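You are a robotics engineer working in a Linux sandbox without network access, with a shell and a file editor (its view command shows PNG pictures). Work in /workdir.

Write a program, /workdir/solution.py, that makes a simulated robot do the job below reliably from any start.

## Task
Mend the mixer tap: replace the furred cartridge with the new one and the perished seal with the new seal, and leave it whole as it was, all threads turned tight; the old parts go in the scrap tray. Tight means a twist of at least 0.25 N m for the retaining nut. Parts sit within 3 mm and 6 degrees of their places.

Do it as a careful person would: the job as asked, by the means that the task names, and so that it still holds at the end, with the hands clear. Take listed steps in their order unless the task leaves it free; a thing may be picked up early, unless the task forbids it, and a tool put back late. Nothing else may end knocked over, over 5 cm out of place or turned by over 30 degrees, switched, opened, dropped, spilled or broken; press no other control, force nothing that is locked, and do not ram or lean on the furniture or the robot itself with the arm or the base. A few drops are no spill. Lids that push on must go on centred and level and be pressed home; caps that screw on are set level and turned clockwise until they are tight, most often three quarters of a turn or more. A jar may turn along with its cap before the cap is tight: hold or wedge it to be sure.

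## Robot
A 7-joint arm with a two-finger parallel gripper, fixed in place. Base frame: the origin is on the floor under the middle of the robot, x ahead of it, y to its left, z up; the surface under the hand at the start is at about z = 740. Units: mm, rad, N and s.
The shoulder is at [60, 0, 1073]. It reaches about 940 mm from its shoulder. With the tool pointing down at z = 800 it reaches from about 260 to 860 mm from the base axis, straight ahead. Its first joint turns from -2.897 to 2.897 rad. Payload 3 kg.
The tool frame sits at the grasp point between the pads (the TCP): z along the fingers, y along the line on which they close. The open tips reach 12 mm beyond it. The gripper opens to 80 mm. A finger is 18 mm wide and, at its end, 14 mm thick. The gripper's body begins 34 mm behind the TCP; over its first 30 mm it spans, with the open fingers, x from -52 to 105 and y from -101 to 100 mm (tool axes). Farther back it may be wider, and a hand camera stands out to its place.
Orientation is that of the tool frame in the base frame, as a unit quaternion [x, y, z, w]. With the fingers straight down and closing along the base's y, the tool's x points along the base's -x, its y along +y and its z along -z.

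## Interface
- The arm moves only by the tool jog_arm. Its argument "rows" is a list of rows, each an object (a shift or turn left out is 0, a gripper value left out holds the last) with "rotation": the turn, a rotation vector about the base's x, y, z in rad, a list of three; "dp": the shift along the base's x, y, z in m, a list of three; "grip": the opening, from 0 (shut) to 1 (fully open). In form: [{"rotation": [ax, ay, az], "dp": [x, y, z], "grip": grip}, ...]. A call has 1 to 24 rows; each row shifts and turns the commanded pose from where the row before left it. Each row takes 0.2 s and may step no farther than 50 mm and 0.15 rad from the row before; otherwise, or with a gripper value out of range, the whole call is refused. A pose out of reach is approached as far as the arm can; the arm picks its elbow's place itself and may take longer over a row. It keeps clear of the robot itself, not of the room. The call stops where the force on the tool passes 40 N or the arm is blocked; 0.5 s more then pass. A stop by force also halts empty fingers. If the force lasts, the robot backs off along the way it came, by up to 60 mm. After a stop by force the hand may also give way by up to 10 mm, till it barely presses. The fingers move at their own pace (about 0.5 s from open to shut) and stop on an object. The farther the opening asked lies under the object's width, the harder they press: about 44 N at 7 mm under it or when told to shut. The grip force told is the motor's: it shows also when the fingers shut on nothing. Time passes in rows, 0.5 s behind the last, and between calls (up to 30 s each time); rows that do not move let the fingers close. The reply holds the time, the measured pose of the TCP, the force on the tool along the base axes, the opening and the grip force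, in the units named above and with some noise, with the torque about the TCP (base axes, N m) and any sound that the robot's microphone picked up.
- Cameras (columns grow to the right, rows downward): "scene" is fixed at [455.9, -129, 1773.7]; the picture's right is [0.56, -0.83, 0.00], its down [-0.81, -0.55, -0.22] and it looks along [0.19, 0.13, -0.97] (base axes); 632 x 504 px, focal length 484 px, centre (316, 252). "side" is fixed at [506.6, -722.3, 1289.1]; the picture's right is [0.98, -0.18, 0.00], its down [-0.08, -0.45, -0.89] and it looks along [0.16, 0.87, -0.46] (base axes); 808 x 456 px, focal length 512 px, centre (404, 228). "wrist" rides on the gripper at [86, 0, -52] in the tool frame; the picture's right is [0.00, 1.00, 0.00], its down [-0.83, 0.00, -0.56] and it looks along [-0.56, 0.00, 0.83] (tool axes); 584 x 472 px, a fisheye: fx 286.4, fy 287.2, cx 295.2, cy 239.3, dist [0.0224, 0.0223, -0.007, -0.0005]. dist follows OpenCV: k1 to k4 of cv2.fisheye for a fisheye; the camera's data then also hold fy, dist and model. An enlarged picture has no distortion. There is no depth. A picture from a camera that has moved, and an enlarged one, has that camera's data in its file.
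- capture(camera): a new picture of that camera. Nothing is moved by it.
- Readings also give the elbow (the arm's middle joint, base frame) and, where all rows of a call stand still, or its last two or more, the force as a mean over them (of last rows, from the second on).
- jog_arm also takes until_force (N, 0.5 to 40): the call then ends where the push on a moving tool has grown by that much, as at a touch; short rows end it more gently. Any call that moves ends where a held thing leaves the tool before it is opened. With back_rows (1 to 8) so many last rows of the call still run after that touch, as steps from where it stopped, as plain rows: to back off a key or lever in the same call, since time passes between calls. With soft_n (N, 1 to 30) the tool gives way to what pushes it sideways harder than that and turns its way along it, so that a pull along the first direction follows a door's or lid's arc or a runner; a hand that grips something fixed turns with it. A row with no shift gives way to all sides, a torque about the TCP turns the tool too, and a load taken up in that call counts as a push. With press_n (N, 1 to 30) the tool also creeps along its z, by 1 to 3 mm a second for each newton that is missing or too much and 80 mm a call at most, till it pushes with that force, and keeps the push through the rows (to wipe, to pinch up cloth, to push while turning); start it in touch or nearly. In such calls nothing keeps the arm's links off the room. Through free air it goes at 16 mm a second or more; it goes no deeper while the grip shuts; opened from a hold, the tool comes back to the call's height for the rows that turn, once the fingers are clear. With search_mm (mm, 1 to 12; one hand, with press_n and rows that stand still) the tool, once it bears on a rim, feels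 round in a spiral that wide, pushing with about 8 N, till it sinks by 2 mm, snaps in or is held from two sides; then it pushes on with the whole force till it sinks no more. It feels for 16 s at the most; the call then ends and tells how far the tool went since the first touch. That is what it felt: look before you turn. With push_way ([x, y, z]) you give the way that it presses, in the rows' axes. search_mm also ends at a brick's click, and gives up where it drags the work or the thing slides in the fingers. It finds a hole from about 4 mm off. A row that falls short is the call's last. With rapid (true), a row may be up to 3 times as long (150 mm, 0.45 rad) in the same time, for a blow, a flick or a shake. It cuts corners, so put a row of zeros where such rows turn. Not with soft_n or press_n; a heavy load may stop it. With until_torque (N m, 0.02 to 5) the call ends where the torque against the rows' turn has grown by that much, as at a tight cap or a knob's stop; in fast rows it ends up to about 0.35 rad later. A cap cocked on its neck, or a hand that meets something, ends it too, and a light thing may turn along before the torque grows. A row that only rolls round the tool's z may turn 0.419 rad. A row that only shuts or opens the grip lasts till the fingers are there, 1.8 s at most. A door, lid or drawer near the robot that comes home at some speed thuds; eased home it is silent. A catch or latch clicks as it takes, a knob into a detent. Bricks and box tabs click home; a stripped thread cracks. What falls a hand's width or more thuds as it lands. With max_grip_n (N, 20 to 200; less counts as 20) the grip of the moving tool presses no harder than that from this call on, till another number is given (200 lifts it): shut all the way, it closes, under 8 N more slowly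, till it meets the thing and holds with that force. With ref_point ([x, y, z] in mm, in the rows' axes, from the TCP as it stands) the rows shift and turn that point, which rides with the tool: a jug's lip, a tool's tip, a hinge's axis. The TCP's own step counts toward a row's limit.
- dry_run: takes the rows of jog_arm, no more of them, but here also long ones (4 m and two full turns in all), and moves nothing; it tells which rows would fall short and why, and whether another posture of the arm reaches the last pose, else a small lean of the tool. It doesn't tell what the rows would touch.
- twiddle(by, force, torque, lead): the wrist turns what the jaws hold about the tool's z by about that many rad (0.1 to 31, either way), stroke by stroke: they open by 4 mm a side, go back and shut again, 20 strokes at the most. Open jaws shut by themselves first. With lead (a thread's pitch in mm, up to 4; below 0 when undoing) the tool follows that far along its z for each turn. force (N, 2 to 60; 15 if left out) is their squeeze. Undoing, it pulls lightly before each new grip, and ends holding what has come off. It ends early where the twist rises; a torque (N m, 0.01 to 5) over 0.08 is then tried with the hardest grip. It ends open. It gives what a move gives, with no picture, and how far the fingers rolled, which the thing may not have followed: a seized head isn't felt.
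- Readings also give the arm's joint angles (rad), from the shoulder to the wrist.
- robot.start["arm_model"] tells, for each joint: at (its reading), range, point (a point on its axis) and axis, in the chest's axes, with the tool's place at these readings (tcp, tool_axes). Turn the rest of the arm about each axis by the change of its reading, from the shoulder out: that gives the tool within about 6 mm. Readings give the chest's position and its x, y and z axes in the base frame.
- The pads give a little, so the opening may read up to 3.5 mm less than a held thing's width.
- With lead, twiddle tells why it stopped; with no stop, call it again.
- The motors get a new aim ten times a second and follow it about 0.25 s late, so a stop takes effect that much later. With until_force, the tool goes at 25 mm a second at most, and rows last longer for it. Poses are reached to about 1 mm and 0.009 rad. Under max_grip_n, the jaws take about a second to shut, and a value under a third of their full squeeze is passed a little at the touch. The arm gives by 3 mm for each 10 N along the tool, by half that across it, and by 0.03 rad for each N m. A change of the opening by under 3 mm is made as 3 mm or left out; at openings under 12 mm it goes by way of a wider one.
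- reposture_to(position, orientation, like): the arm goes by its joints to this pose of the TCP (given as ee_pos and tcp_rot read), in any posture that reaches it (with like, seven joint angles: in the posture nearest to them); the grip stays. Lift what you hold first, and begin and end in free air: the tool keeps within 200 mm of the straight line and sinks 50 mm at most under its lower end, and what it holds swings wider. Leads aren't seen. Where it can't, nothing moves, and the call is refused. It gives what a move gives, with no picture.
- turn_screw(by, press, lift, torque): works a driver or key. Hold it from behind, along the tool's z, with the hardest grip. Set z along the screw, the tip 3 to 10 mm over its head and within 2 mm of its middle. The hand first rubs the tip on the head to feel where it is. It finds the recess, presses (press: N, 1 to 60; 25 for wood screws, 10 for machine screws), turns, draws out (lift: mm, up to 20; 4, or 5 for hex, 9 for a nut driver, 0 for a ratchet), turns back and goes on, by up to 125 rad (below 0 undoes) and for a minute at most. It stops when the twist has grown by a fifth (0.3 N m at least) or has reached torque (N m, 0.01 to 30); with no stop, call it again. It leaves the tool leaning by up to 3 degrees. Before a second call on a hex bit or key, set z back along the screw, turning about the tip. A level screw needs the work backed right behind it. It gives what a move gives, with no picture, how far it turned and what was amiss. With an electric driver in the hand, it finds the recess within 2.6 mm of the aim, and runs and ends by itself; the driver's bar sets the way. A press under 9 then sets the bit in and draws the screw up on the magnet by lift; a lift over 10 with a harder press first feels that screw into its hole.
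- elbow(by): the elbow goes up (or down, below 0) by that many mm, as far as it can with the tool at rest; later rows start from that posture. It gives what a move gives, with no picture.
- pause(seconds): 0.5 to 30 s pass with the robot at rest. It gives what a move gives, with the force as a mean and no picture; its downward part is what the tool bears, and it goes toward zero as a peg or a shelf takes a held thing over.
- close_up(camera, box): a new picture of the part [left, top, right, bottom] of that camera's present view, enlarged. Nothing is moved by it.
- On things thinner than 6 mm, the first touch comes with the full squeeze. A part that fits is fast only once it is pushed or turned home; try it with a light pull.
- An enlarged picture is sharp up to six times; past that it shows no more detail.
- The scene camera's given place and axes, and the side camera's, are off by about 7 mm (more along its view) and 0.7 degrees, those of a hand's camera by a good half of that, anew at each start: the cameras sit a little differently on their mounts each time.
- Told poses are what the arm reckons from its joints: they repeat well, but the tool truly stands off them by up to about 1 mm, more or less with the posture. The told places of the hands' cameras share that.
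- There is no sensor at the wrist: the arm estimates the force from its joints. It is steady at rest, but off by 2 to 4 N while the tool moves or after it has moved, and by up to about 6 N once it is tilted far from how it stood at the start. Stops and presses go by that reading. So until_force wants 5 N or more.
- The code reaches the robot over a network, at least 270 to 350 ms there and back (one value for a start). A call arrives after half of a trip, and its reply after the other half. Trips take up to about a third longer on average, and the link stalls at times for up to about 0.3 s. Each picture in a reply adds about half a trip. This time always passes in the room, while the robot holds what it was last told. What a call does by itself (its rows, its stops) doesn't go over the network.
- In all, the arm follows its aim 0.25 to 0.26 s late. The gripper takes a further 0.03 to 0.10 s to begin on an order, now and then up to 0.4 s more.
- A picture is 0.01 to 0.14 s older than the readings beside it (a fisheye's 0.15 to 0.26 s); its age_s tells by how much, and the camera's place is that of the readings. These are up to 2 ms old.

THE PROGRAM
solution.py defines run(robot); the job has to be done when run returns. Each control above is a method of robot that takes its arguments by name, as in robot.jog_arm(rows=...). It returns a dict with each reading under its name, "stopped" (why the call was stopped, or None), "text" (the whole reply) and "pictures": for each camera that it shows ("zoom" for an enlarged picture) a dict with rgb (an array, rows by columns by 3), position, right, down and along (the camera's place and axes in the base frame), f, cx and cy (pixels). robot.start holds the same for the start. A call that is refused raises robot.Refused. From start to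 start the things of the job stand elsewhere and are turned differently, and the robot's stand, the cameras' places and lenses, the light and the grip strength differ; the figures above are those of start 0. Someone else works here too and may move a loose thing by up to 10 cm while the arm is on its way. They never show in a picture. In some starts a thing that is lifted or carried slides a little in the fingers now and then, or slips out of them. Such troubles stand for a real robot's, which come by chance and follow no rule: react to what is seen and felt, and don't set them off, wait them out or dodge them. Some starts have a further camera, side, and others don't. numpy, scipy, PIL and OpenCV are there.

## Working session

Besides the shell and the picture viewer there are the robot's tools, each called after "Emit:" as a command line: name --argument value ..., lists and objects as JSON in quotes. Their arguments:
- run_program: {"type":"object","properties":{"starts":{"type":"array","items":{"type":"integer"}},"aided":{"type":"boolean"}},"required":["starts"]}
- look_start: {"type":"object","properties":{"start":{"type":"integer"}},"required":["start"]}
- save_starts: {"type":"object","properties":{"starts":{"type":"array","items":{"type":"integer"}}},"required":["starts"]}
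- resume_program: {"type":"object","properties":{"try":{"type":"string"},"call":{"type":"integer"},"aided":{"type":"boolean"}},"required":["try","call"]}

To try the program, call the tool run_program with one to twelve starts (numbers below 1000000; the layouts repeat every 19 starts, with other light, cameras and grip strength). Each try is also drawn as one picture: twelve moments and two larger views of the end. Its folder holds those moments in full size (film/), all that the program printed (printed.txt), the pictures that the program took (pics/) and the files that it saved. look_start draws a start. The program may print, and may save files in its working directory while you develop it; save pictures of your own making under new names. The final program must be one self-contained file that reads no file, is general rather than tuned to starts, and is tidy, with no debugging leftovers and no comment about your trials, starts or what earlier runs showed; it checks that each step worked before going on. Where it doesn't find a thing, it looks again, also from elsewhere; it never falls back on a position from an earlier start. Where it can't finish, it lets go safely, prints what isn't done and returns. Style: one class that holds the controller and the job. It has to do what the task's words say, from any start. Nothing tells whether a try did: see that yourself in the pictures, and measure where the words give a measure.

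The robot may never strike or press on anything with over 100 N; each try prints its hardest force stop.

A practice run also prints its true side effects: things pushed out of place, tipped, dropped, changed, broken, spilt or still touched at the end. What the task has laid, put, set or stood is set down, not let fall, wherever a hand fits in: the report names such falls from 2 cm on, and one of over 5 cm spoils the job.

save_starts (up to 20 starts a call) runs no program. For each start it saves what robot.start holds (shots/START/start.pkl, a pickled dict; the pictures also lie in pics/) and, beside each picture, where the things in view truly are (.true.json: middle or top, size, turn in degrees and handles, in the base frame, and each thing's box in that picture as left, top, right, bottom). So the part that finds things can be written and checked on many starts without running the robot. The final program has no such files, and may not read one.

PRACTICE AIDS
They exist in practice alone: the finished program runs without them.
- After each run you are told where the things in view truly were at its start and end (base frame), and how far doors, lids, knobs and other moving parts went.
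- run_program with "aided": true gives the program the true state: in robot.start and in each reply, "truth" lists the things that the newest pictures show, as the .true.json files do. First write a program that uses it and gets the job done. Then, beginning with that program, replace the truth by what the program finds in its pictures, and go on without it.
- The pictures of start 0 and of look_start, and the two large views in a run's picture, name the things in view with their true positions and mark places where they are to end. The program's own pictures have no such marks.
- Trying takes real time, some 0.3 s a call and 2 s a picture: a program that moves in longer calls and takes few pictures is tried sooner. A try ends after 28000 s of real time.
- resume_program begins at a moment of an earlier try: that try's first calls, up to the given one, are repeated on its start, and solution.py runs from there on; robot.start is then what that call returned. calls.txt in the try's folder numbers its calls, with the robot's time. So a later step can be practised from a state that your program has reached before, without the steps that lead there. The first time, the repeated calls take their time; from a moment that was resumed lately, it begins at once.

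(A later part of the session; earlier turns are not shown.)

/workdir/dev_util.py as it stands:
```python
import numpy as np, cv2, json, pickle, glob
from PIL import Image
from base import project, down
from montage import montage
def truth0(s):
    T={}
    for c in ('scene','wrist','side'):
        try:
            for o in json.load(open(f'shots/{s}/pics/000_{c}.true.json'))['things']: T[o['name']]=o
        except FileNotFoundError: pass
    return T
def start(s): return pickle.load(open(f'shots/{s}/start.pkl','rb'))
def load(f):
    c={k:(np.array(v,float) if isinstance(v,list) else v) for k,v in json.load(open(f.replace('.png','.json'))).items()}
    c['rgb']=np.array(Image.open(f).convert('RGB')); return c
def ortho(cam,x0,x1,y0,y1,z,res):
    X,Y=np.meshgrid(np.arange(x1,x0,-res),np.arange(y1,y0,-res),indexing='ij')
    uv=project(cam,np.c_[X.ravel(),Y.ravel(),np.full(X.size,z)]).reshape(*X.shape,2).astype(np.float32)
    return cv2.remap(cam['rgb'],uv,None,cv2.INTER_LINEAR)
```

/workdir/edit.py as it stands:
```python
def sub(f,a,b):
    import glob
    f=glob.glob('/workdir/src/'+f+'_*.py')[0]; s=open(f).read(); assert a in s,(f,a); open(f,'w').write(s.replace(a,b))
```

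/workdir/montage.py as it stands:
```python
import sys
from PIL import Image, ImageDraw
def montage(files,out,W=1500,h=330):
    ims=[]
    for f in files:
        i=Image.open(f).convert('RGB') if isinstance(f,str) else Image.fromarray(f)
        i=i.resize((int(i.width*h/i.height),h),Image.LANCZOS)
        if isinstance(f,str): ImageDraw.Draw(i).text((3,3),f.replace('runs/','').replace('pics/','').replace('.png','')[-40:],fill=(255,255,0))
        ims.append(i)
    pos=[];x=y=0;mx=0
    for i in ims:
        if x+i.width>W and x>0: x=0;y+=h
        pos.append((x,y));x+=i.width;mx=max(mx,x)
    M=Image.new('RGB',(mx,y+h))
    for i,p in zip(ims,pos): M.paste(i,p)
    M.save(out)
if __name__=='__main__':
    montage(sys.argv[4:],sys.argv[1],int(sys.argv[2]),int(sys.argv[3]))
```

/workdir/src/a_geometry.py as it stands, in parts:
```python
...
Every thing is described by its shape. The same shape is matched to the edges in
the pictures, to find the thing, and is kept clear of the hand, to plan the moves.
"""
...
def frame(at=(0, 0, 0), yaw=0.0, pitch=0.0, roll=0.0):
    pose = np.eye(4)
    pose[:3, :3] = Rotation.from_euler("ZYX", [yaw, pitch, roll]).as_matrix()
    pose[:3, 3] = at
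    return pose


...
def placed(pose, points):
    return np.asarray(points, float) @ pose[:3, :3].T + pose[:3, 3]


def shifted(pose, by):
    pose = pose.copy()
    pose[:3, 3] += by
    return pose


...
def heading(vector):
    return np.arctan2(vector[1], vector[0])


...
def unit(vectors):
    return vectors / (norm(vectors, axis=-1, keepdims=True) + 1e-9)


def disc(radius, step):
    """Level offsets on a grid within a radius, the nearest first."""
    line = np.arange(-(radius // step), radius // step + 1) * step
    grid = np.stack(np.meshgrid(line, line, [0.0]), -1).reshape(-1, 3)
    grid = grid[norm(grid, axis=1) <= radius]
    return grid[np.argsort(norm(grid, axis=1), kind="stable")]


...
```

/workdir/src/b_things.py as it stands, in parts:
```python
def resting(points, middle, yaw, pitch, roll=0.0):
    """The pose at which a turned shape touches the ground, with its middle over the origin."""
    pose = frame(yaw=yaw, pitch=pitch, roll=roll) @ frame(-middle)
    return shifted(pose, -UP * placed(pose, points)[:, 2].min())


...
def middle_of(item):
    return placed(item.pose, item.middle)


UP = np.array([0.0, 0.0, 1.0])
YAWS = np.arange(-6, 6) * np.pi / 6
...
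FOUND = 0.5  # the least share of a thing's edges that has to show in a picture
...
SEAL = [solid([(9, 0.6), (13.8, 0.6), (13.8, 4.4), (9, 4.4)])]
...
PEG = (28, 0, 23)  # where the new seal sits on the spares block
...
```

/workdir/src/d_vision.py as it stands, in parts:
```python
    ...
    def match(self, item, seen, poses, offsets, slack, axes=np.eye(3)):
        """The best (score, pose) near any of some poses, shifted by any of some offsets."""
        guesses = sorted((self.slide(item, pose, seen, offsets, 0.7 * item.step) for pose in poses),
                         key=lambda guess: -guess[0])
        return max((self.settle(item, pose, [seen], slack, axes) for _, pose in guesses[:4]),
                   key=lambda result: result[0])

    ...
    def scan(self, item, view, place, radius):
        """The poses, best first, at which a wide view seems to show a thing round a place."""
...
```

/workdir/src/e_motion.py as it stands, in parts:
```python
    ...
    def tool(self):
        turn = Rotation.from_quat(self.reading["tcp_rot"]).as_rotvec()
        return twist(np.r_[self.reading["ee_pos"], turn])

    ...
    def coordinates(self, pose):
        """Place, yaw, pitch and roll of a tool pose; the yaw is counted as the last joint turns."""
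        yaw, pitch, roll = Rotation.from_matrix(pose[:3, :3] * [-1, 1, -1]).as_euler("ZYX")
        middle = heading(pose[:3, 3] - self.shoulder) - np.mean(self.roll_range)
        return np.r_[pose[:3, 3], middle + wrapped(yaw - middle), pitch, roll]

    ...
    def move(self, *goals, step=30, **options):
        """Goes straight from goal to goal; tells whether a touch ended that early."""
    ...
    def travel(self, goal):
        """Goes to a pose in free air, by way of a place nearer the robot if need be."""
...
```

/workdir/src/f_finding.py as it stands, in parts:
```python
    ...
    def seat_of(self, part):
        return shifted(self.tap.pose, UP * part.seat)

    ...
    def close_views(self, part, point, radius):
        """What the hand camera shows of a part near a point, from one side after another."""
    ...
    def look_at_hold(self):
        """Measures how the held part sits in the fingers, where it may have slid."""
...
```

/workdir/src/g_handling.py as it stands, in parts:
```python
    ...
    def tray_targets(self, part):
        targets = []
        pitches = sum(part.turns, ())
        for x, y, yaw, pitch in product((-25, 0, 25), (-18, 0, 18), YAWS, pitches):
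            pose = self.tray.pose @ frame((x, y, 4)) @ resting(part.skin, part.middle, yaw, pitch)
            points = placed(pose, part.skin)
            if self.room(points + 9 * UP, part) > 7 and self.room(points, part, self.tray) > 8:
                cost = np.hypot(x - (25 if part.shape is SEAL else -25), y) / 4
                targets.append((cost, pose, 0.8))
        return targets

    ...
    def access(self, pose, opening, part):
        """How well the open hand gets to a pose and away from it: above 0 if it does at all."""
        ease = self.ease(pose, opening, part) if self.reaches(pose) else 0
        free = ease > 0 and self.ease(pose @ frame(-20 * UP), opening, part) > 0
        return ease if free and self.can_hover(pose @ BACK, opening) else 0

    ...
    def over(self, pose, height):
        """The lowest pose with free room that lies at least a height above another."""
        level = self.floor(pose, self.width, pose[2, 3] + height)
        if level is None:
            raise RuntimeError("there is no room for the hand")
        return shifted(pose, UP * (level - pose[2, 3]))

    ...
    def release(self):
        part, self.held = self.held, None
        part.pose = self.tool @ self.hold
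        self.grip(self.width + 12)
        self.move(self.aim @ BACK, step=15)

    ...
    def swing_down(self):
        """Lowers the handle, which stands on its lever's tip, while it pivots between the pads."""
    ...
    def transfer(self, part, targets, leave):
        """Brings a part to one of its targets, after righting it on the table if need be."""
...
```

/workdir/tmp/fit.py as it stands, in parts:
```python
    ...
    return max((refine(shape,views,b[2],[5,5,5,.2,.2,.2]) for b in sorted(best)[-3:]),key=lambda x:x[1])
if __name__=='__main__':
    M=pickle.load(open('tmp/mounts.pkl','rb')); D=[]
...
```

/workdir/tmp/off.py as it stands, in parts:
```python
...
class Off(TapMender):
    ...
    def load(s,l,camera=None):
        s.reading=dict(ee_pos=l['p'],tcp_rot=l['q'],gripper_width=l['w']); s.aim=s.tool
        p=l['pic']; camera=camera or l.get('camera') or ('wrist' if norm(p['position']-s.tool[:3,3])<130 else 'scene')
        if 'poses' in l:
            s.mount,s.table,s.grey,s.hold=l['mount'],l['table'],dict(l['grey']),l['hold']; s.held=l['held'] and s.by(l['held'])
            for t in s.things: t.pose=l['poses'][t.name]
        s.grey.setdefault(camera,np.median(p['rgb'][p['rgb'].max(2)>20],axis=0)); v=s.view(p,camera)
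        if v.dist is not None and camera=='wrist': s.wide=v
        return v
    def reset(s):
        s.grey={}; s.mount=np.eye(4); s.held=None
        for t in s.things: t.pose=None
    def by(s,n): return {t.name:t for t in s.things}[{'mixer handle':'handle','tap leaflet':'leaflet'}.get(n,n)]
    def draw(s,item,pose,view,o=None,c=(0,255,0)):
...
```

Emit:
run_program --starts '[0,14]' --aided true

```text
start 0: the program ran to its end; ended at 1322 s after 620 calls; force stops 0; side effects: none; picture: runs/020_start0/film.png
truly, at the start (base frame, mm): new cartridge middle [637.0, -55.0, 776.0], turned 141.0 degrees; new seal middle [639.0, -239.0, 765.0], turned -99.0 degrees; trim dome middle [738.0, 40.0, 873.0], turned -90.0 degrees; mixer handle middle [709.0, 40.0, 902.0], turned -90.0 degrees; scrap top [763.0, 310.0, 744.0], turned -92.0 degrees; spares block middle [643.0, -211.0, 753.0], turned -99.0 degrees
truly, at the end (base frame, mm): new cartridge middle [637.0, -55.0, 776.0], turned 141.0 degrees; new seal middle [639.0, -239.0, 765.0], turned -99.0 degrees; retaining nut middle [538.0, 99.0, 750.0], turned 127.0 degrees; trim dome middle [539.0, -22.0, 755.0], turned -90.0 degrees; mixer handle middle [597.0, 201.0, 747.0], turned -90.0 degrees; furred cartridge middle [432.0, -181.0, 776.0], turned -106.0 degrees; perished seal middle [766.0, 310.0, 746.0], turned -92.0 degrees; scrap top [763.0, 311.0, 744.0], turned -92.0 degrees; spares block middle [643.0, -211.0, 753.0], turned -99.0 degrees
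Setback: the retaining nut slipped out of the fingers.
Looking for the retaining nut.
Setback: the furred cartridge could not be stood upright.
Setback: the furred cartridge could not be stood upright.
Setback: the furred cartridge could not be stood upright.
Setback: the furred cartridge could not be stood upright.
Setback: the furred cartridge could not be stood upright.
Setback: the furred cartridge found no footing.
Setback: the fingers missed the furred cartridge.
Setback: the fingers missed the furred cartridge.
Not done: scrap the furred cartridge, fit the new cartridge, fit the new seal, fit the retaining nut, fit the trim dome, fit the handle.

start 14: the program ran to its end; ended at 1578 s after 724 calls; force stops 1, the hardest at 40 N; side effects: none; picture: runs/020_start14/film.png
truly, at the start (base frame, mm): new cartridge middle [762.0, -455.0, 776.0], turned -84.0 degrees; new seal middle [436.0, -536.0, 765.0], turned -121.0 degrees; trim dome middle [656.0, -458.0, 873.0], turned -135.0 degrees; mixer handle middle [636.0, -438.0, 902.0], turned -135.0 degrees; scrap top [744.0, -324.0, 744.0], turned -121.0 degrees
truly, at the end (base frame, mm): new cartridge middle [762.0, -455.0, 776.0], turned -84.0 degrees; new seal middle [436.0, -536.0, 765.0], turned -121.0 degrees; retaining nut middle [668.0, -191.0, 750.0], turned 59.0 degrees; trim dome middle [472.0, -361.0, 755.0], turned -120.0 degrees; mixer handle middle [584.0, -248.0, 747.0], turned -150.0 degrees; furred cartridge middle [273.0, -418.0, 776.0], turned -82.0 degrees; perished seal middle [743.0, -324.0, 746.0], turned -121.0 degrees; scrap top [745.0, -324.0, 744.0], turned -121.0 degrees; spares block middle [451.0, -512.0, 753.0], turned -121.0 degrees
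Setback: the furred cartridge could not be stood upright.
Setback: the furred cartridge found no footing.
Looking for the furred cartridge.
Setback: the arm fell short of its goal.
Looking for the furred cartridge.
Setback: the furred cartridge could not be stood upright.
Setback: the furred cartridge could not be stood upright.
Setback: the furred cartridge could not be stood upright.
Setback: the furred cartridge could not be stood upright.
Setback: the furred cartridge could not be stood upright.
Not done: scrap the furred cartridge, fit the new cartridge, fit the new seal, fit the retaining nut, fit the trim dome, fit the handle.
```

```bash
cd /workdir && python3 - <<'E'
from edit import sub
sub('g','product((-25, 0, 25), (-18, 0, 18), YAWS, pitches)','product((-30, -15, 0, 15, 30), (-20, 0, 20), YAWS, pitches)')
sub('g','np.hypot(x - (25 if part.shape is SEAL else -25), y) / 4','np.hypot(x - (15 if part.shape is SEAL else -30), y) / 2')
E
cat > tmp/plansim.py <<'E'
from off import *
import traceback
class Sim(Off):
    verbose=False
    def setup(s,k):
        s.reset(); T=truth0(k); s.reading=dict(start(k)); s.aim=s.tool; s.table=740; s.events=[]
        s.load(dict(p=s.reading['ee_pos'],q=s.reading['tcp_rot'],w=80,pic=s.reading['pictures']['wrist']))
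        t=T['mixer handle']; y=np.radians(t['yaw']+90)
        s.tap.pose=frame([*t['centre'][:2],740],y)@frame((29,0,0))
        for p in s.parts[:5]: p.pose=s.seat_of(p)
        def put(it,n,dy=0,pitch=0):
            t=T[n]; it.pose=shifted(resting(it.skin,it.middle,np.radians(t['yaw']+dy),pitch),[*(t.get('centre') or t['top'])[:2],740])
        put(s.tray,'scrap'); put(s.block,'spares block'); put(s.new_cartridge,'new cartridge'); put(s.leaflet,'tap leaflet',90,-1.065)
        s.leaflet.pose=shifted(s.leaflet.pose,-22*unit(s.leaflet.pose[:3,0]*(1,1,0)))
        s.new_seal.pose=s.block.pose@frame(PEG); s.least=99
    def set(s,pose): s.reading['ee_pos']=pose[:3,3].copy(); s.reading['tcp_rot']=Rotation.from_matrix(pose[:3,:3]).as_quat()
    def command(s,name,**k):
        s.set(s.aim)
        if name=='twiddle': return 'come off torque asked for'
        return ''
    def grip(s,o): s.reading['gripper_width']=s.w if o==0 else min(o,80)
    def take(s,part,pose,opening,width,hold):
        s.w=width-.5; c=s.coordinates(pose); s.events.append(f'{part.name.split()[-1][:4]} y{np.degrees(c[3]):.0f} l{-np.degrees(c[4]):.0f} w{width:.0f}+{opening-width:.0f}'); super().take(part,pose,opening,width,hold)
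    def tip_over(s,part):
        s.w=0; c=middle_of(part); y=heading(part.pose[:,0]); super().tip_over(part); s.events.append('tip'); part.pose=shifted(resting(part.skin,part.middle,y,-.23),[*c[:2],740])
    def locate(s,part):
        n=len(list(zip(range(2),s.close_views(part,middle_of(part),50)))); assert n==2,'views'
    def look_closely(s,*a): pass
    def evidence(s,*a): pass
    def set_down(s,goal):
        s.travel(s.over(goal,14)); s.move(goal); c=s.coordinates(goal); s.events[-1]+=f'>{c[0]:.0f},{c[1]:.0f} y{np.degrees(c[3]):.0f} l{-np.degrees(c[4]):.0f}'
        if s.held is s.handle and (goal@s.hold)[2,0]>.9: s.swing_down(); s.events[-1]+=f' swing z{s.tool[2,3]:.0f}'
        s.release()
    def discard(s,part,goal): s.travel(s.over(goal,70)); s.set_down(goal)
    def fit(s,part,goal): s.travel(s.over(goal,30)); s.move(goal); c=s.coordinates(goal); s.events[-1]+=f'>FIT y{np.degrees(c[3]):.0f} l{-np.degrees(c[4]):.0f}'; s.release()
s=Sim(SimpleNamespace(start=start(0)))
def steps(s): return [(p,s.table_targets,s.park) for p in s.parts[:3]]+[(p,s.tray_targets,s.discard) for p in s.parts[3:5]]+[(p,s.seat_targets,s.fit) for p in (s.new_cartridge,s.new_seal,s.nut,s.dome,s.handle)]
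if __name__=='__main__':
  for k in map(int,sys.argv[1:]):
    t0=time.time()
    try:
        s.setup(k)
        for st in steps(s): s.transfer(*st)
    except Exception as e: s.events.append('FAIL '+repr(e)+traceback.format_exc()[-300:])
    print(k,round(time.time()-t0),' | '.join(s.events).replace(' y0 l0','').replace(' y-0 l0','').replace(' y0 l-0','').replace(' y-0 l-0','').replace('+20',''),flush=True)
E
(python3 tmp/plansim.py 0 1 2 3 4 5 6 7 8 9 > tmp/a.txt & python3 tmp/plansim.py 10 11 12 13 14 15 16 17 18 > tmp/b.txt; wait); cat tmp/a.txt tmp/b.txt
```

```text
0 0 FAIL KeyError('tap leaflet')                                                 ~~~^^^^^^^^^^^^^^^^^^^^^^^^^^^^^^^^^^^
  File "/workdir/tmp/plansim.py", line 12, in put
    t=T[n]; it.pose=shifted(resting(it.skin,it.middle,np.radians(t['yaw']+dy),pitch),[*(t.get('centre') or t['top'])[:2],740])
      ~^^^
KeyError: 'tap leaflet'

1 0 FAIL KeyError('tap leaflet')                                                 ~~~^^^^^^^^^^^^^^^^^^^^^^^^^^^^^^^^^^^
  File "/workdir/tmp/plansim.py", line 12, in put
    t=T[n]; it.pose=shifted(resting(it.skin,it.middle,np.radians(t['yaw']+dy),pitch),[*(t.get('centre') or t['top'])[:2],740])
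      ~^^^
KeyError: 'tap leaflet'

2 0 FAIL KeyError('tap leaflet')                                                 ~~~^^^^^^^^^^^^^^^^^^^^^^^^^^^^^^^^^^^
  File "/workdir/tmp/plansim.py", line 12, in put
    t=T[n]; it.pose=shifted(resting(it.skin,it.middle,np.radians(t['yaw']+dy),pitch),[*(t.get('centre') or t['top'])[:2],740])
      ~^^^
KeyError: 'tap leaflet'

3 0 FAIL KeyError('spares block').leaflet,'tap leaflet',90,-1.065)
                         ~~~^^^^^^^^^^^^^^^^^^^^^^^^
  File "/workdir/tmp/plansim.py", line 12, in put
    t=T[n]; it.pose=shifted(resting(it.skin,it.middle,np.radians(t['yaw']+dy),pitch),[*(t.get('centre') or t['top'])[:2],740])
      ~^^^
KeyError: 'spares block'

4 0 FAIL KeyError('spares block').leaflet,'tap leaflet',90,-1.065)
                         ~~~^^^^^^^^^^^^^^^^^^^^^^^^
  File "/workdir/tmp/plansim.py", line 12, in put
    t=T[n]; it.pose=shifted(resting(it.skin,it.middle,np.radians(t['yaw']+dy),pitch),[*(t.get('centre') or t['top'])[:2],740])
      ~^^^
KeyError: 'spares block'

5 0 FAIL KeyError('spares block').leaflet,'tap leaflet',90,-1.065)
                         ~~~^^^^^^^^^^^^^^^^^^^^^^^^
  File "/workdir/tmp/plansim.py", line 12, in put
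    t=T[n]; it.pose=shifted(resting(it.skin,it.middle,np.radians(t['yaw']+dy),pitch),[*(t.get('centre') or t['top'])[:2],740])
      ~^^^
KeyError: 'spares block'

6 0 FAIL KeyError('spares block').leaflet,'tap leaflet',90,-1.065)
                         ~~~^^^^^^^^^^^^^^^^^^^^^^^^
  File "/workdir/tmp/plansim.py", line 12, in put
    t=T[n]; it.pose=shifted(resting(it.skin,it.middle,np.radians(t['yaw']+dy),pitch),[*(t.get('centre') or t['top'])[:2],740])
      ~^^^
KeyError: 'spares block'

7 0 FAIL KeyError('tap leaflet')                                                 ~~~^^^^^^^^^^^^^^^^^^^^^^^^^^^^^^^^^^^
  File "/workdir/tmp/plansim.py", line 12, in put
    t=T[n]; it.pose=shifted(resting(it.skin,it.middle,np.radians(t['yaw']+dy),pitch),[*(t.get('centre') or t['top'])[:2],740])
      ~^^^
KeyError: 'tap leaflet'

8 0 FAIL KeyError('spares block').leaflet,'tap leaflet',90,-1.065)
                         ~~~^^^^^^^^^^^^^^^^^^^^^^^^
  File "/workdir/tmp/plansim.py", line 12, in put
    t=T[n]; it.pose=shifted(resting(it.skin,it.middle,np.radians(t['yaw']+dy),pitch),[*(t.get('centre') or t['top'])[:2],740])
      ~^^^
KeyError: 'spares block'

9 0 FAIL KeyError('spares block').leaflet,'tap leaflet',90,-1.065)
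                         ~~~^^^^^^^^^^^^^^^^^^^^^^^^
  File "/workdir/tmp/plansim.py", line 12, in put
    t=T[n]; it.pose=shifted(resting(it.skin,it.middle,np.radians(t['yaw']+dy),pitch),[*(t.get('centre') or t['top'])[:2],740])
      ~^^^
KeyError: 'spares block'

10 0 FAIL KeyError('spares block').leaflet,'tap leaflet',90,-1.065)
                         ~~~^^^^^^^^^^^^^^^^^^^^^^^^
  File "/workdir/tmp/plansim.py", line 12, in put
    t=T[n]; it.pose=shifted(resting(it.skin,it.middle,np.radians(t['yaw']+dy),pitch),[*(t.get('centre') or t['top'])[:2],740])
      ~^^^
KeyError: 'spares block'

11 0 FAIL KeyError('spares block').leaflet,'tap leaflet',90,-1.065)
                         ~~~^^^^^^^^^^^^^^^^^^^^^^^^
  File "/workdir/tmp/plansim.py", line 12, in put
    t=T[n]; it.pose=shifted(resting(it.skin,it.middle,np.radians(t['yaw']+dy),pitch),[*(t.get('centre') or t['top'])[:2],740])
      ~^^^
KeyError: 'spares block'

12 0 FAIL KeyError('spares block').leaflet,'tap leaflet',90,-1.065)
                         ~~~^^^^^^^^^^^^^^^^^^^^^^^^
  File "/workdir/tmp/plansim.py", line 12, in put
    t=T[n]; it.pose=shifted(resting(it.skin,it.middle,np.radians(t['yaw']+dy),pitch),[*(t.get('centre') or t['top'])[:2],740])
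      ~^^^
KeyError: 'spares block'

13 0 FAIL KeyError('tap leaflet')                                                 ~~~^^^^^^^^^^^^^^^^^^^^^^^^^^^^^^^^^^^
  File "/workdir/tmp/plansim.py", line 12, in put
    t=T[n]; it.pose=shifted(resting(it.skin,it.middle,np.radians(t['yaw']+dy),pitch),[*(t.get('centre') or t['top'])[:2],740])
      ~^^^
KeyError: 'tap leaflet'

14 0 FAIL KeyError('spares block').leaflet,'tap leaflet',90,-1.065)
                         ~~~^^^^^^^^^^^^^^^^^^^^^^^^
  File "/workdir/tmp/plansim.py", line 12, in put
    t=T[n]; it.pose=shifted(resting(it.skin,it.middle,np.radians(t['yaw']+dy),pitch),[*(t.get('centre') or t['top'])[:2],740])
      ~^^^
KeyError: 'spares block'

15 0 FAIL KeyError('spares block').leaflet,'tap leaflet',90,-1.065)
                         ~~~^^^^^^^^^^^^^^^^^^^^^^^^
  File "/workdir/tmp/plansim.py", line 12, in put
    t=T[n]; it.pose=shifted(resting(it.skin,it.middle,np.radians(t['yaw']+dy),pitch),[*(t.get('centre') or t['top'])[:2],740])
      ~^^^
KeyError: 'spares block'

16 0 FAIL KeyError('spares block').leaflet,'tap leaflet',90,-1.065)
                         ~~~^^^^^^^^^^^^^^^^^^^^^^^^
  File "/workdir/tmp/plansim.py", line 12, in put
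    t=T[n]; it.pose=shifted(resting(it.skin,it.middle,np.radians(t['yaw']+dy),pitch),[*(t.get('centre') or t['top'])[:2],740])
      ~^^^
KeyError: 'spares block'

17 0 FAIL KeyError('spares block').leaflet,'tap leaflet',90,-1.065)
                         ~~~^^^^^^^^^^^^^^^^^^^^^^^^
  File "/workdir/tmp/plansim.py", line 12, in put
    t=T[n]; it.pose=shifted(resting(it.skin,it.middle,np.radians(t['yaw']+dy),pitch),[*(t.get('centre') or t['top'])[:2],740])
      ~^^^
KeyError: 'spares block'

18 0 FAIL KeyError('spares block').leaflet,'tap leaflet',90,-1.065)
                         ~~~^^^^^^^^^^^^^^^^^^^^^^^^
  File "/workdir/tmp/plansim.py", line 12, in put
    t=T[n]; it.pose=shifted(resting(it.skin,it.middle,np.radians(t['yaw']+dy),pitch),[*(t.get('centre') or t['top'])[:2],740])
      ~^^^
KeyError: 'spares block'
```

```bash
cd /workdir && grep -B6 -A14 -m1 'SETBACK' runs/020_start0/trace.txt | cut -c1-200;  grep -B6 -m1 'no footing' runs/020_start{0,14}/trace.txt -h| cut -c1-220; grep -B3 -m1 'fell short' runs/020_start14/trace.txt | cut -c1-200;grep -B4 -A1 'passed its' runs/020_start14/trace.txt | cut -c1-200; grep -B8 -m1 'missed' runs/020_start0/trace.txt | cut -c1-200
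```

```text
72 jog_arm {'rows': 3} 234.5 [736.9, 39.9, 888.1] [0.3, 1.0, 0.3] 38.1 [-0.487, 0.724, 0.654, 1.667, -0.553, 0.935, -3.468]
73 jog_arm {'rows': 5} 236.3 [736.9, 39.8, 899.7] [0.2, 0.1, 0.0] 38.1 [-0.494, 0.707, 0.665, 1.667, -0.541, 0.953, -3.475]
74 jog_arm {'rows': 2} 237.6 [736.8, 40.0, 919.2] [-0.1, 0.5, 1.4] 38.1 [-0.504, 0.677, 0.682, 1.66, -0.52, 0.986, -3.487]
## 74 28 set down retaining nut [736.7  39.7 912.1] tilt 1 [536.9  98.7 756.4] [ 0. -0.]
75 jog_arm {'rows': 24} 243.6 [642.9, 67.4, 886.1] [0.3, 0.6, 0.4] 38.1 [-0.304, 0.414, 0.428, 2.063, -0.253, 0.733, -1.773]
76 jog_arm {'rows': 24} 248.5 [554.6, 93.9, 829.9] [-0.8, 1.1, 0.9] 0.0 [0.009, 0.318, 0.164, 2.386, -0.115, 0.442, -0.079] stopped in row 22: the held thing left the tool; the commanded pose is now t
## 76 28 SETBACK RuntimeError: the retaining nut slipped out of the fingers
77 jog_arm {'rows': 3} 249.9 [554.7, 93.9, 830.0] [-0.9, 1.1, 1.0] 12.2 [0.009, 0.318, 0.164, 2.386, -0.115, 0.442, -0.08]
78 jog_arm {'rows': 14} 253.8 [426.3, 72.3, 1086.0] [0.1, 0.9, 0.8] 12.2 [0.045, -0.559, 0.134, 2.573, 0.082, 1.127, -0.045]
79 jog_arm {'rows': 1} 254.8 [426.6, 72.3, 1085.9] [0.1, 0.9, 0.6] 12.2 [0.045, -0.557, 0.134, 2.569, 0.082, 1.129, -0.044]
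80 capture {'camera': 'wrist'}
81 jog_arm {'rows': 14} 259.7 [558.7, 90.2, 820.4] [-0.1, 0.3, -0.3] 12.2 [0.052, 0.347, 0.115, 2.368, -0.082, 0.428, 0.232]
82 jog_arm {'rows': 1} 260.7 [558.7, 90.2, 820.5] [0.0, 0.2, -0.4] 12.2 [0.052, 0.347, 0.115, 2.368, -0.082, 0.428, 0.232]
83 close_up {'camera': 'wrist', 'box': [178, 134, 408, 363]}
## 83 33 examine retaining nut [557.4  90.5 750.7] tilt 1 ERR [-0.6 -0.5  0.7] 0 0.9
84 jog_arm {'rows': 13} 268.0 [558.8, 90.0, 820.3] [0.3, -0.2, 0.8] 12.2 [0.272, 0.346, -0.084, 2.368, 0.068, 0.428, 1.178]
85 jog_arm {'rows': 1} 269.1 [558.7, 90.0, 820.2] [0.3, -0.2, 0.8] 12.2 [0.272, 0.347, -0.084, 2.368, 0.068, 0.428, 1.178]
86 close_up {'camera': 'wrist', 'box': [179, 134, 409, 364]}
## 86 36 examine retaining nut [557.6  90.5 750.7] tilt 1 ERR [-0.4 -0.5  0.7] 0 0.91
## 86 36 examined retaining nut [557.6  90.5 750.6] tilt 1 ERR [-0.4 -0.5  0.6] 0 0.91
## 86 37 take retaining nut [557.6  90.5 750.6] tilt 1 [557.4  90.4 757. ] [-30.   1.] 58.5
587 jog_arm {'rows': 3} 1253.2 [437.7, -181.8, 790.4] [0.0, 2.2, 1.6] 15.4 [-0.14, 0.291, -0.246, 2.632, 0.297, 0.239, -0.143]
588 jog_arm {'rows': 5} 1255.0 [437.6, -181.7, 802.7] [0.3, 1.7, 0.6] 15.4 [-0.113, 0.251, -0.279, 2.641, 0.257, 0.269, -0.113]
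589 jog_arm {'rows': 2} 1256.3 [437.3, -181.5, 822.0] [0.3, 1.2, 0.6] 15.4 [-0.08, 0.185, -0.328, 2.656, 0.187, 0.319, -0.061]
## 589 143 set down furred cartridge [ 437.4 -181.6  807.7] tilt 0 [ 437.7 -181.6  790.5] [0. 0.]
590 jog_arm {'rows': 9} 1259.0 [437.8, -182.2, 804.5] [0.7, 1.7, 0.5] 7.0 [-0.223, 0.239, -0.19, 2.644, 0.162, 0.271, -0.565]
591 jog_arm {'rows': 11, 'until_force': 6} 1260.3 [437.9, -182.2, 804.4] [0.8, 1.7, 1.3] 7.0 [-0.223, 0.239, -0.19, 2.644, 0.162, 0.272, -0.564] stopped in row 2: the force on the tool changed by as much as was asked; th
## 591 143 SETBACK RuntimeError: the furred cartridge found no footing
--
251 jog_arm {'rows': 3} 608.7 [271.7, -417.0, 796.2] [1.1, -1.5, 0.1] 15.4 [-0.855, 0.349, -0.204, 2.496, 0.264, 0.291, -0.517]
252 jog_arm {'rows': 5} 610.5 [271.9, -417.1, 807.7] [0.2, 0.7, -1.0] 15.4 [-0.838, 0.316, -0.225, 2.503, 0.241, 0.319, -0.497]
253 jog_arm {'rows': 2} 611.8 [272.2, -417.3, 828.1] [0.5, 0.1, -0.4] 17.1 [-0.815, 0.257, -0.257, 2.512, 0.197, 0.367, -0.466]
## 253 84 set down furred cartridge [ 272.6 -417.6  813.8] tilt 1 [ 273.2 -418.1  790.3] [-30.   0.]
254 jog_arm {'rows': 6} 613.9 [274.4, -420.7, 811.4] [0.4, 1.3, 16.2] 6.7 [-0.869, 0.311, -0.201, 2.487, 0.166, 0.342, -0.698]
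255 jog_arm {'rows': 11, 'until_force': 6} 615.2 [274.4, -420.3, 811.8] [0.5, -0.4, 4.1] 7.0 [-0.867, 0.311, -0.202, 2.482, 0.162, 0.358, -0.696] stopped in row 3: the force on the tool changed by as much as was asked; t
## 255 84 SETBACK RuntimeError: the furred cartridge found no footing
309 jog_arm {'rows': 2} 725.9 [273.2, -418.7, 822.5] [0.8, -0.5, -1.4] 6.7 [-0.707, 0.288, -0.351, 2.492, 0.264, 0.386, -0.513]
## 309 102 set down furred cartridge [ 273.1 -418.7  807.7] tilt 0 [ 273.2 -418.1  790.3] [-30.   0.]
310 jog_arm {'rows': 6} 728.0 [276.1, -420.8, 817.1] [0.9, 1.7, 26.9] 7.0 [-0.782, 0.304, -0.278, 2.484, 0.25, 0.363, -0.764]
## 310 102 SETBACK RuntimeError: the arm fell short of its goal
## 255 84 SETBACK RuntimeError: the furred cartridge found no footing
256 jog_arm {'rows': 5} 617.1 [274.0, -417.9, 823.0] [0.0, 0.3, -2.1] 7.0 [-0.855, 0.274, -0.218, 2.494, 0.143, 0.384, -0.679]
257 jog_arm {'rows': 2} 618.3 [273.8, -417.8, 842.9] [-0.9, -0.2, -1.4] 7.0 [-0.84, 0.216, -0.239, 2.501, 0.11, 0.431, -0.654]
## 257 84 set down furred cartridge [ 273.9 -417.9  828.6] tilt 0 [ 273.3 -418.2  790.2] [-30.   0.]
258 jog_arm {'rows': 6} 619.8 [273.5, -419.2, 811.7] [0.6, 0.7, -0.5] 7.3 [-0.862, 0.309, -0.208, 2.485, 0.164, 0.36, -0.696] stopped in row 3: the force on the tool passed its limit at 40 N (the read
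259 jog_arm {'rows': 24, 'until_force': 6} 621.2 [273.6, -419.3, 811.5] [-0.2, 0.2, 1.3] 7.3 [-0.862, 0.309, -0.208, 2.485, 0.164, 0.358, -0.696] stopped in row 3: the force on the tool changed by as 
602 close_up {'camera': 'wrist', 'box': [177, 133, 410, 366]}
## 602 143 confirm furred cartridge [ 430.5 -181.4  789.8] tilt 2 ERR [-7.5  0.6 13.8] 0 0.53
## 602 146 take furred cartridge [ 430.5 -181.4  789.8] tilt 2 [ 429.8 -181.4  804.2] [-30.  -2.] 36.5
603 jog_arm {'rows': 3} 1280.8 [437.6, -181.7, 854.7] [0.0, 2.2, 0.4] 36.2 [-0.192, 0.072, -0.248, 2.67, 0.049, 0.398, -0.492]
604 jog_arm {'rows': 9} 1283.4 [428.5, -180.6, 854.1] [1.5, 1.3, 0.9] 36.2 [-0.161, 0.051, -0.286, 2.71, 0.028, 0.36, 0.038]
605 jog_arm {'rows': 10, 'until_force': 7} 1286.3 [429.6, -181.9, 804.6] [-0.2, 1.8, 1.0] 36.2 [-0.208, 0.227, -0.206, 2.683, 0.188, 0.218, -0.08]
606 jog_arm {'rows': 3} 1287.9 [429.5, -181.8, 804.5] [-0.3, 2.0, 1.1] 7.0 [-0.206, 0.227, -0.206, 2.683, 0.188, 0.218, -0.08]
607 jog_arm {'rows': 3} 1289.5 [429.5, -181.8, 804.5] [-0.3, 1.9, 1.0] 36.2 [-0.206, 0.227, -0.206, 2.683, 0.188, 0.218, -0.08]
## 607 146 SETBACK RuntimeError: the fingers missed the furred cartridge
```

```bash
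cd /workdir && python3 - <<'E'
from edit import sub
sub('e','''            points = np.vstack([points, placed(pose @ self.hold, self.held.skin)])
''','''            held = placed(pose @ self.hold, self.held.skin)
            points = np.vstack([points, held, held - SLIDE * UP])
''')
sub('e','"""The room round the hand and what it holds, the table included."""','"""The room round the hand and what it holds, even if that slides, the table included."""')
sub('b','FOUND = ','SLIDE = 12  # how far a carried part may slide down in the fingers\nFOUND = ')
sub('f','''        score, pose = self.match(part, seen, poses, disc(9, 1)[:, [0, 2, 1]] @ axes.T * (1, 1, 0.4),
                                 (5, 1, 3, 0.02, 0.2, 0.02), axes)
''','''        offsets = np.array(list(product(range(-9, 10), [0], range(-2, min(int(2 * part.half[2]), 24))))) @ axes.T
        score, pose = self.match(part, seen, poses, offsets, (5, 1, 3, 0.02, 0.2, 0.02), axes)
''')
sub('f','''            if score > FOUND:
                part.pose = pose
                return True''','''            if score > 1.2 * FOUND:
                part.pose = pose
                return True''')
sub('g','''        self.travel(self.over(goal, 14))
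        if not 0''','''        target = goal @ self.hold
        self.travel(self.over(goal, 25))
        self.look_at_hold()
        if self.access(target @ inv(self.hold), self.width + 10, part) > 0:
            goal = target @ inv(self.hold)
            self.move(self.over(goal, 22), step=8)
        if not 0''')
sub('g','''< 27:''','''< 32:''')
E
python3 - <<'E'
s=open('/workdir/tmp/plansim.py').read()
s=s.replace(""" put(s.block,'spares block'); put(s.new_cartridge,'new cartridge'); put(s.leaflet,'tap leaflet',90,-1.065)
        s.leaflet.pose=shifted(s.leaflet.pose,-22*unit(s.leaflet.pose[:3,0]*(1,1,0)))
""",""" put(s.new_cartridge,'new cartridge')
        t=T['new seal']; s.block.pose=frame([*t['centre'][:2],740],np.radians(t['yaw']))@frame((-28,0,0))
        if k not in LF:
            for c in ('scene','wrist','side'):
                v=s.load(dict(p=s.reading['ee_pos'],q=s.reading['tcp_rot'],w=80,pic=start(k)['pictures'][c]),c)
                LF[k]=next(iter(s.scan(s.leaflet,v,placed(s.tap.pose,[220,0,0]),480)),None)
                if LF[k] is not None: break
        s.leaflet.pose=LF[k]
""").replace("class Sim","LF={}\nclass Sim")
open('/workdir/tmp/plansim.py','w').write(s)
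E
(python3 tmp/plansim.py 0 1 2 3 4 5 6 7 8 9 > tmp/a.txt & python3 tmp/plansim.py 10 11 12 13 14 15 16 17 18 > tmp/b.txt; wait); cat tmp/a.txt tmp/b.txt | cut -c1-520
```

```text
0 0 FAIL AttributeError("'NoneType' object has no attribute 'coloured'")le "/workdir/tmp/plansim.py", line 19, in setup
    LF[k]=next(iter(s.scan(s.leaflet,v,placed(s.tap.pose,[220,0,0]),480)),None)
                    ~~~~~~^^^^^^^^^^^^^^^^^^^^^^^^^^^^^^^^^^^^^^^^^^^^^^
  File "<string>", line 489, in scan
AttributeError: 'NoneType' object has no attribute 'coloured'

1 0 FAIL AttributeError("'NoneType' object has no attribute 'coloured'")le "/workdir/tmp/plansim.py", line 19, in setup
    LF[k]=next(iter(s.scan(s.leaflet,v,placed(s.tap.pose,[220,0,0]),480)),None)
                    ~~~~~~^^^^^^^^^^^^^^^^^^^^^^^^^^^^^^^^^^^^^^^^^^^^^^
  File "<string>", line 489, in scan
AttributeError: 'NoneType' object has no attribute 'coloured'

2 0 FAIL AttributeError("'NoneType' object has no attribute 'coloured'")le "/workdir/tmp/plansim.py", line 19, in setup
    LF[k]=next(iter(s.scan(s.leaflet,v,placed(s.tap.pose,[220,0,0]),480)),None)
                    ~~~~~~^^^^^^^^^^^^^^^^^^^^^^^^^^^^^^^^^^^^^^^^^^^^^^
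  File "<string>", line 489, in scan
AttributeError: 'NoneType' object has no attribute 'coloured'

3 0 FAIL AttributeError("'NoneType' object has no attribute 'coloured'")le "/workdir/tmp/plansim.py", line 19, in setup
    LF[k]=next(iter(s.scan(s.leaflet,v,placed(s.tap.pose,[220,0,0]),480)),None)
                    ~~~~~~^^^^^^^^^^^^^^^^^^^^^^^^^^^^^^^^^^^^^^^^^^^^^^
  File "<string>", line 489, in scan
AttributeError: 'NoneType' object has no attribute 'coloured'

4 0 FAIL AttributeError("'NoneType' object has no attribute 'coloured'")le "/workdir/tmp/plansim.py", line 19, in setup
    LF[k]=next(iter(s.scan(s.leaflet,v,placed(s.tap.pose,[220,0,0]),480)),None)
                    ~~~~~~^^^^^^^^^^^^^^^^^^^^^^^^^^^^^^^^^^^^^^^^^^^^^^
  File "<string>", line 489, in scan
AttributeError: 'NoneType' object has no attribute 'coloured'

5 0 FAIL AttributeError("'NoneType' object has no attribute 'coloured'")le "/workdir/tmp/plansim.py", line 19, in setup
    LF[k]=next(iter(s.scan(s.leaflet,v,placed(s.tap.pose,[220,0,0]),480)),None)
                    ~~~~~~^^^^^^^^^^^^^^^^^^^^^^^^^^^^^^^^^^^^^^^^^^^^^^
  File "<string>", line 489, in scan
AttributeError: 'NoneType' object has no attribute 'coloured'

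6 0 FAIL AttributeError("'NoneType' object has no attribute 'coloured'")le "/workdir/tmp/plansim.py", line 19, in setup
    LF[k]=next(iter(s.scan(s.leaflet,v,placed(s.tap.pose,[220,0,0]),480)),None)
                    ~~~~~~^^^^^^^^^^^^^^^^^^^^^^^^^^^^^^^^^^^^^^^^^^^^^^
  File "<string>", line 489, in scan
AttributeError: 'NoneType' object has no attribute 'coloured'

7 0 FAIL AttributeError("'NoneType' object has no attribute 'coloured'")le "/workdir/tmp/plansim.py", line 19, in setup
    LF[k]=next(iter(s.scan(s.leaflet,v,placed(s.tap.pose,[220,0,0]),480)),None)
                    ~~~~~~^^^^^^^^^^^^^^^^^^^^^^^^^^^^^^^^^^^^^^^^^^^^^^
  File "<string>", line 489, in scan
AttributeError: 'NoneType' object has no attribute 'coloured'

8 0 FAIL AttributeError("'NoneType' object has no attribute 'coloured'")le "/workdir/tmp/plansim.py", line 19, in setup
    LF[k]=next(iter(s.scan(s.leaflet,v,placed(s.tap.pose,[220,0,0]),480)),None)
                    ~~~~~~^^^^^^^^^^^^^^^^^^^^^^^^^^^^^^^^^^^^^^^^^^^^^^
  File "<string>", line 489, in scan
AttributeError: 'NoneType' object has no attribute 'coloured'

9 0 FAIL AttributeError("'NoneType' object has no attribute 'coloured'")le "/workdir/tmp/plansim.py", line 19, in setup
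    LF[k]=next(iter(s.scan(s.leaflet,v,placed(s.tap.pose,[220,0,0]),480)),None)
                    ~~~~~~^^^^^^^^^^^^^^^^^^^^^^^^^^^^^^^^^^^^^^^^^^^^^^
  File "<string>", line 489, in scan
AttributeError: 'NoneType' object has no attribute 'coloured'

10 0 FAIL AttributeError("'NoneType' object has no attribute 'coloured'")le "/workdir/tmp/plansim.py", line 19, in setup
    LF[k]=next(iter(s.scan(s.leaflet,v,placed(s.tap.pose,[220,0,0]),480)),None)
                    ~~~~~~^^^^^^^^^^^^^^^^^^^^^^^^^^^^^^^^^^^^^^^^^^^^^^
  File "<string>", line 489, in scan
AttributeError: 'NoneType' object has no attribute 'coloured'

11 0 FAIL AttributeError("'NoneType' object has no attribute 'coloured'")le "/workdir/tmp/plansim.py", line 19, in setup
    LF[k]=next(iter(s.scan(s.leaflet,v,placed(s.tap.pose,[220,0,0]),480)),None)
                    ~~~~~~^^^^^^^^^^^^^^^^^^^^^^^^^^^^^^^^^^^^^^^^^^^^^^
  File "<string>", line 489, in scan
AttributeError: 'NoneType' object has no attribute 'coloured'

12 0 FAIL AttributeError("'NoneType' object has no attribute 'coloured'")le "/workdir/tmp/plansim.py", line 19, in setup
    LF[k]=next(iter(s.scan(s.leaflet,v,placed(s.tap.pose,[220,0,0]),480)),None)
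                    ~~~~~~^^^^^^^^^^^^^^^^^^^^^^^^^^^^^^^^^^^^^^^^^^^^^^
  File "<string>", line 489, in scan
AttributeError: 'NoneType' object has no attribute 'coloured'

13 0 FAIL AttributeError("'NoneType' object has no attribute 'coloured'")le "/workdir/tmp/plansim.py", line 19, in setup
    LF[k]=next(iter(s.scan(s.leaflet,v,placed(s.tap.pose,[220,0,0]),480)),None)
                    ~~~~~~^^^^^^^^^^^^^^^^^^^^^^^^^^^^^^^^^^^^^^^^^^^^^^
  File "<string>", line 489, in scan
AttributeError: 'NoneType' object has no attribute 'coloured'

14 0 FAIL AttributeError("'NoneType' object has no attribute 'coloured'")le "/workdir/tmp/plansim.py", line 19, in setup
    LF[k]=next(iter(s.scan(s.leaflet,v,placed(s.tap.pose,[220,0,0]),480)),None)
                    ~~~~~~^^^^^^^^^^^^^^^^^^^^^^^^^^^^^^^^^^^^^^^^^^^^^^
  File "<string>", line 489, in scan
AttributeError: 'NoneType' object has no attribute 'coloured'

15 0 FAIL AttributeError("'NoneType' object has no attribute 'coloured'")le "/workdir/tmp/plansim.py", line 19, in setup
    LF[k]=next(iter(s.scan(s.leaflet,v,placed(s.tap.pose,[220,0,0]),480)),None)
                    ~~~~~~^^^^^^^^^^^^^^^^^^^^^^^^^^^^^^^^^^^^^^^^^^^^^^
  File "<string>", line 489, in scan
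AttributeError: 'NoneType' object has no attribute 'coloured'

16 0 FAIL AttributeError("'NoneType' object has no attribute 'coloured'")le "/workdir/tmp/plansim.py", line 19, in setup
    LF[k]=next(iter(s.scan(s.leaflet,v,placed(s.tap.pose,[220,0,0]),480)),None)
                    ~~~~~~^^^^^^^^^^^^^^^^^^^^^^^^^^^^^^^^^^^^^^^^^^^^^^
  File "<string>", line 489, in scan
AttributeError: 'NoneType' object has no attribute 'coloured'

17 0 FAIL AttributeError("'NoneType' object has no attribute 'coloured'")le "/workdir/tmp/plansim.py", line 19, in setup
    LF[k]=next(iter(s.scan(s.leaflet,v,placed(s.tap.pose,[220,0,0]),480)),None)
                    ~~~~~~^^^^^^^^^^^^^^^^^^^^^^^^^^^^^^^^^^^^^^^^^^^^^^
  File "<string>", line 489, in scan
AttributeError: 'NoneType' object has no attribute 'coloured'

18 0 FAIL AttributeError("'NoneType' object has no attribute 'coloured'")le "/workdir/tmp/plansim.py", line 19, in setup
    LF[k]=next(iter(s.scan(s.leaflet,v,placed(s.tap.pose,[220,0,0]),480)),None)
                    ~~~~~~^^^^^^^^^^^^^^^^^^^^^^^^^^^^^^^^^^^^^^^^^^^^^^
  File "<string>", line 489, in scan
AttributeError: 'NoneType' object has no attribute 'coloured'
```

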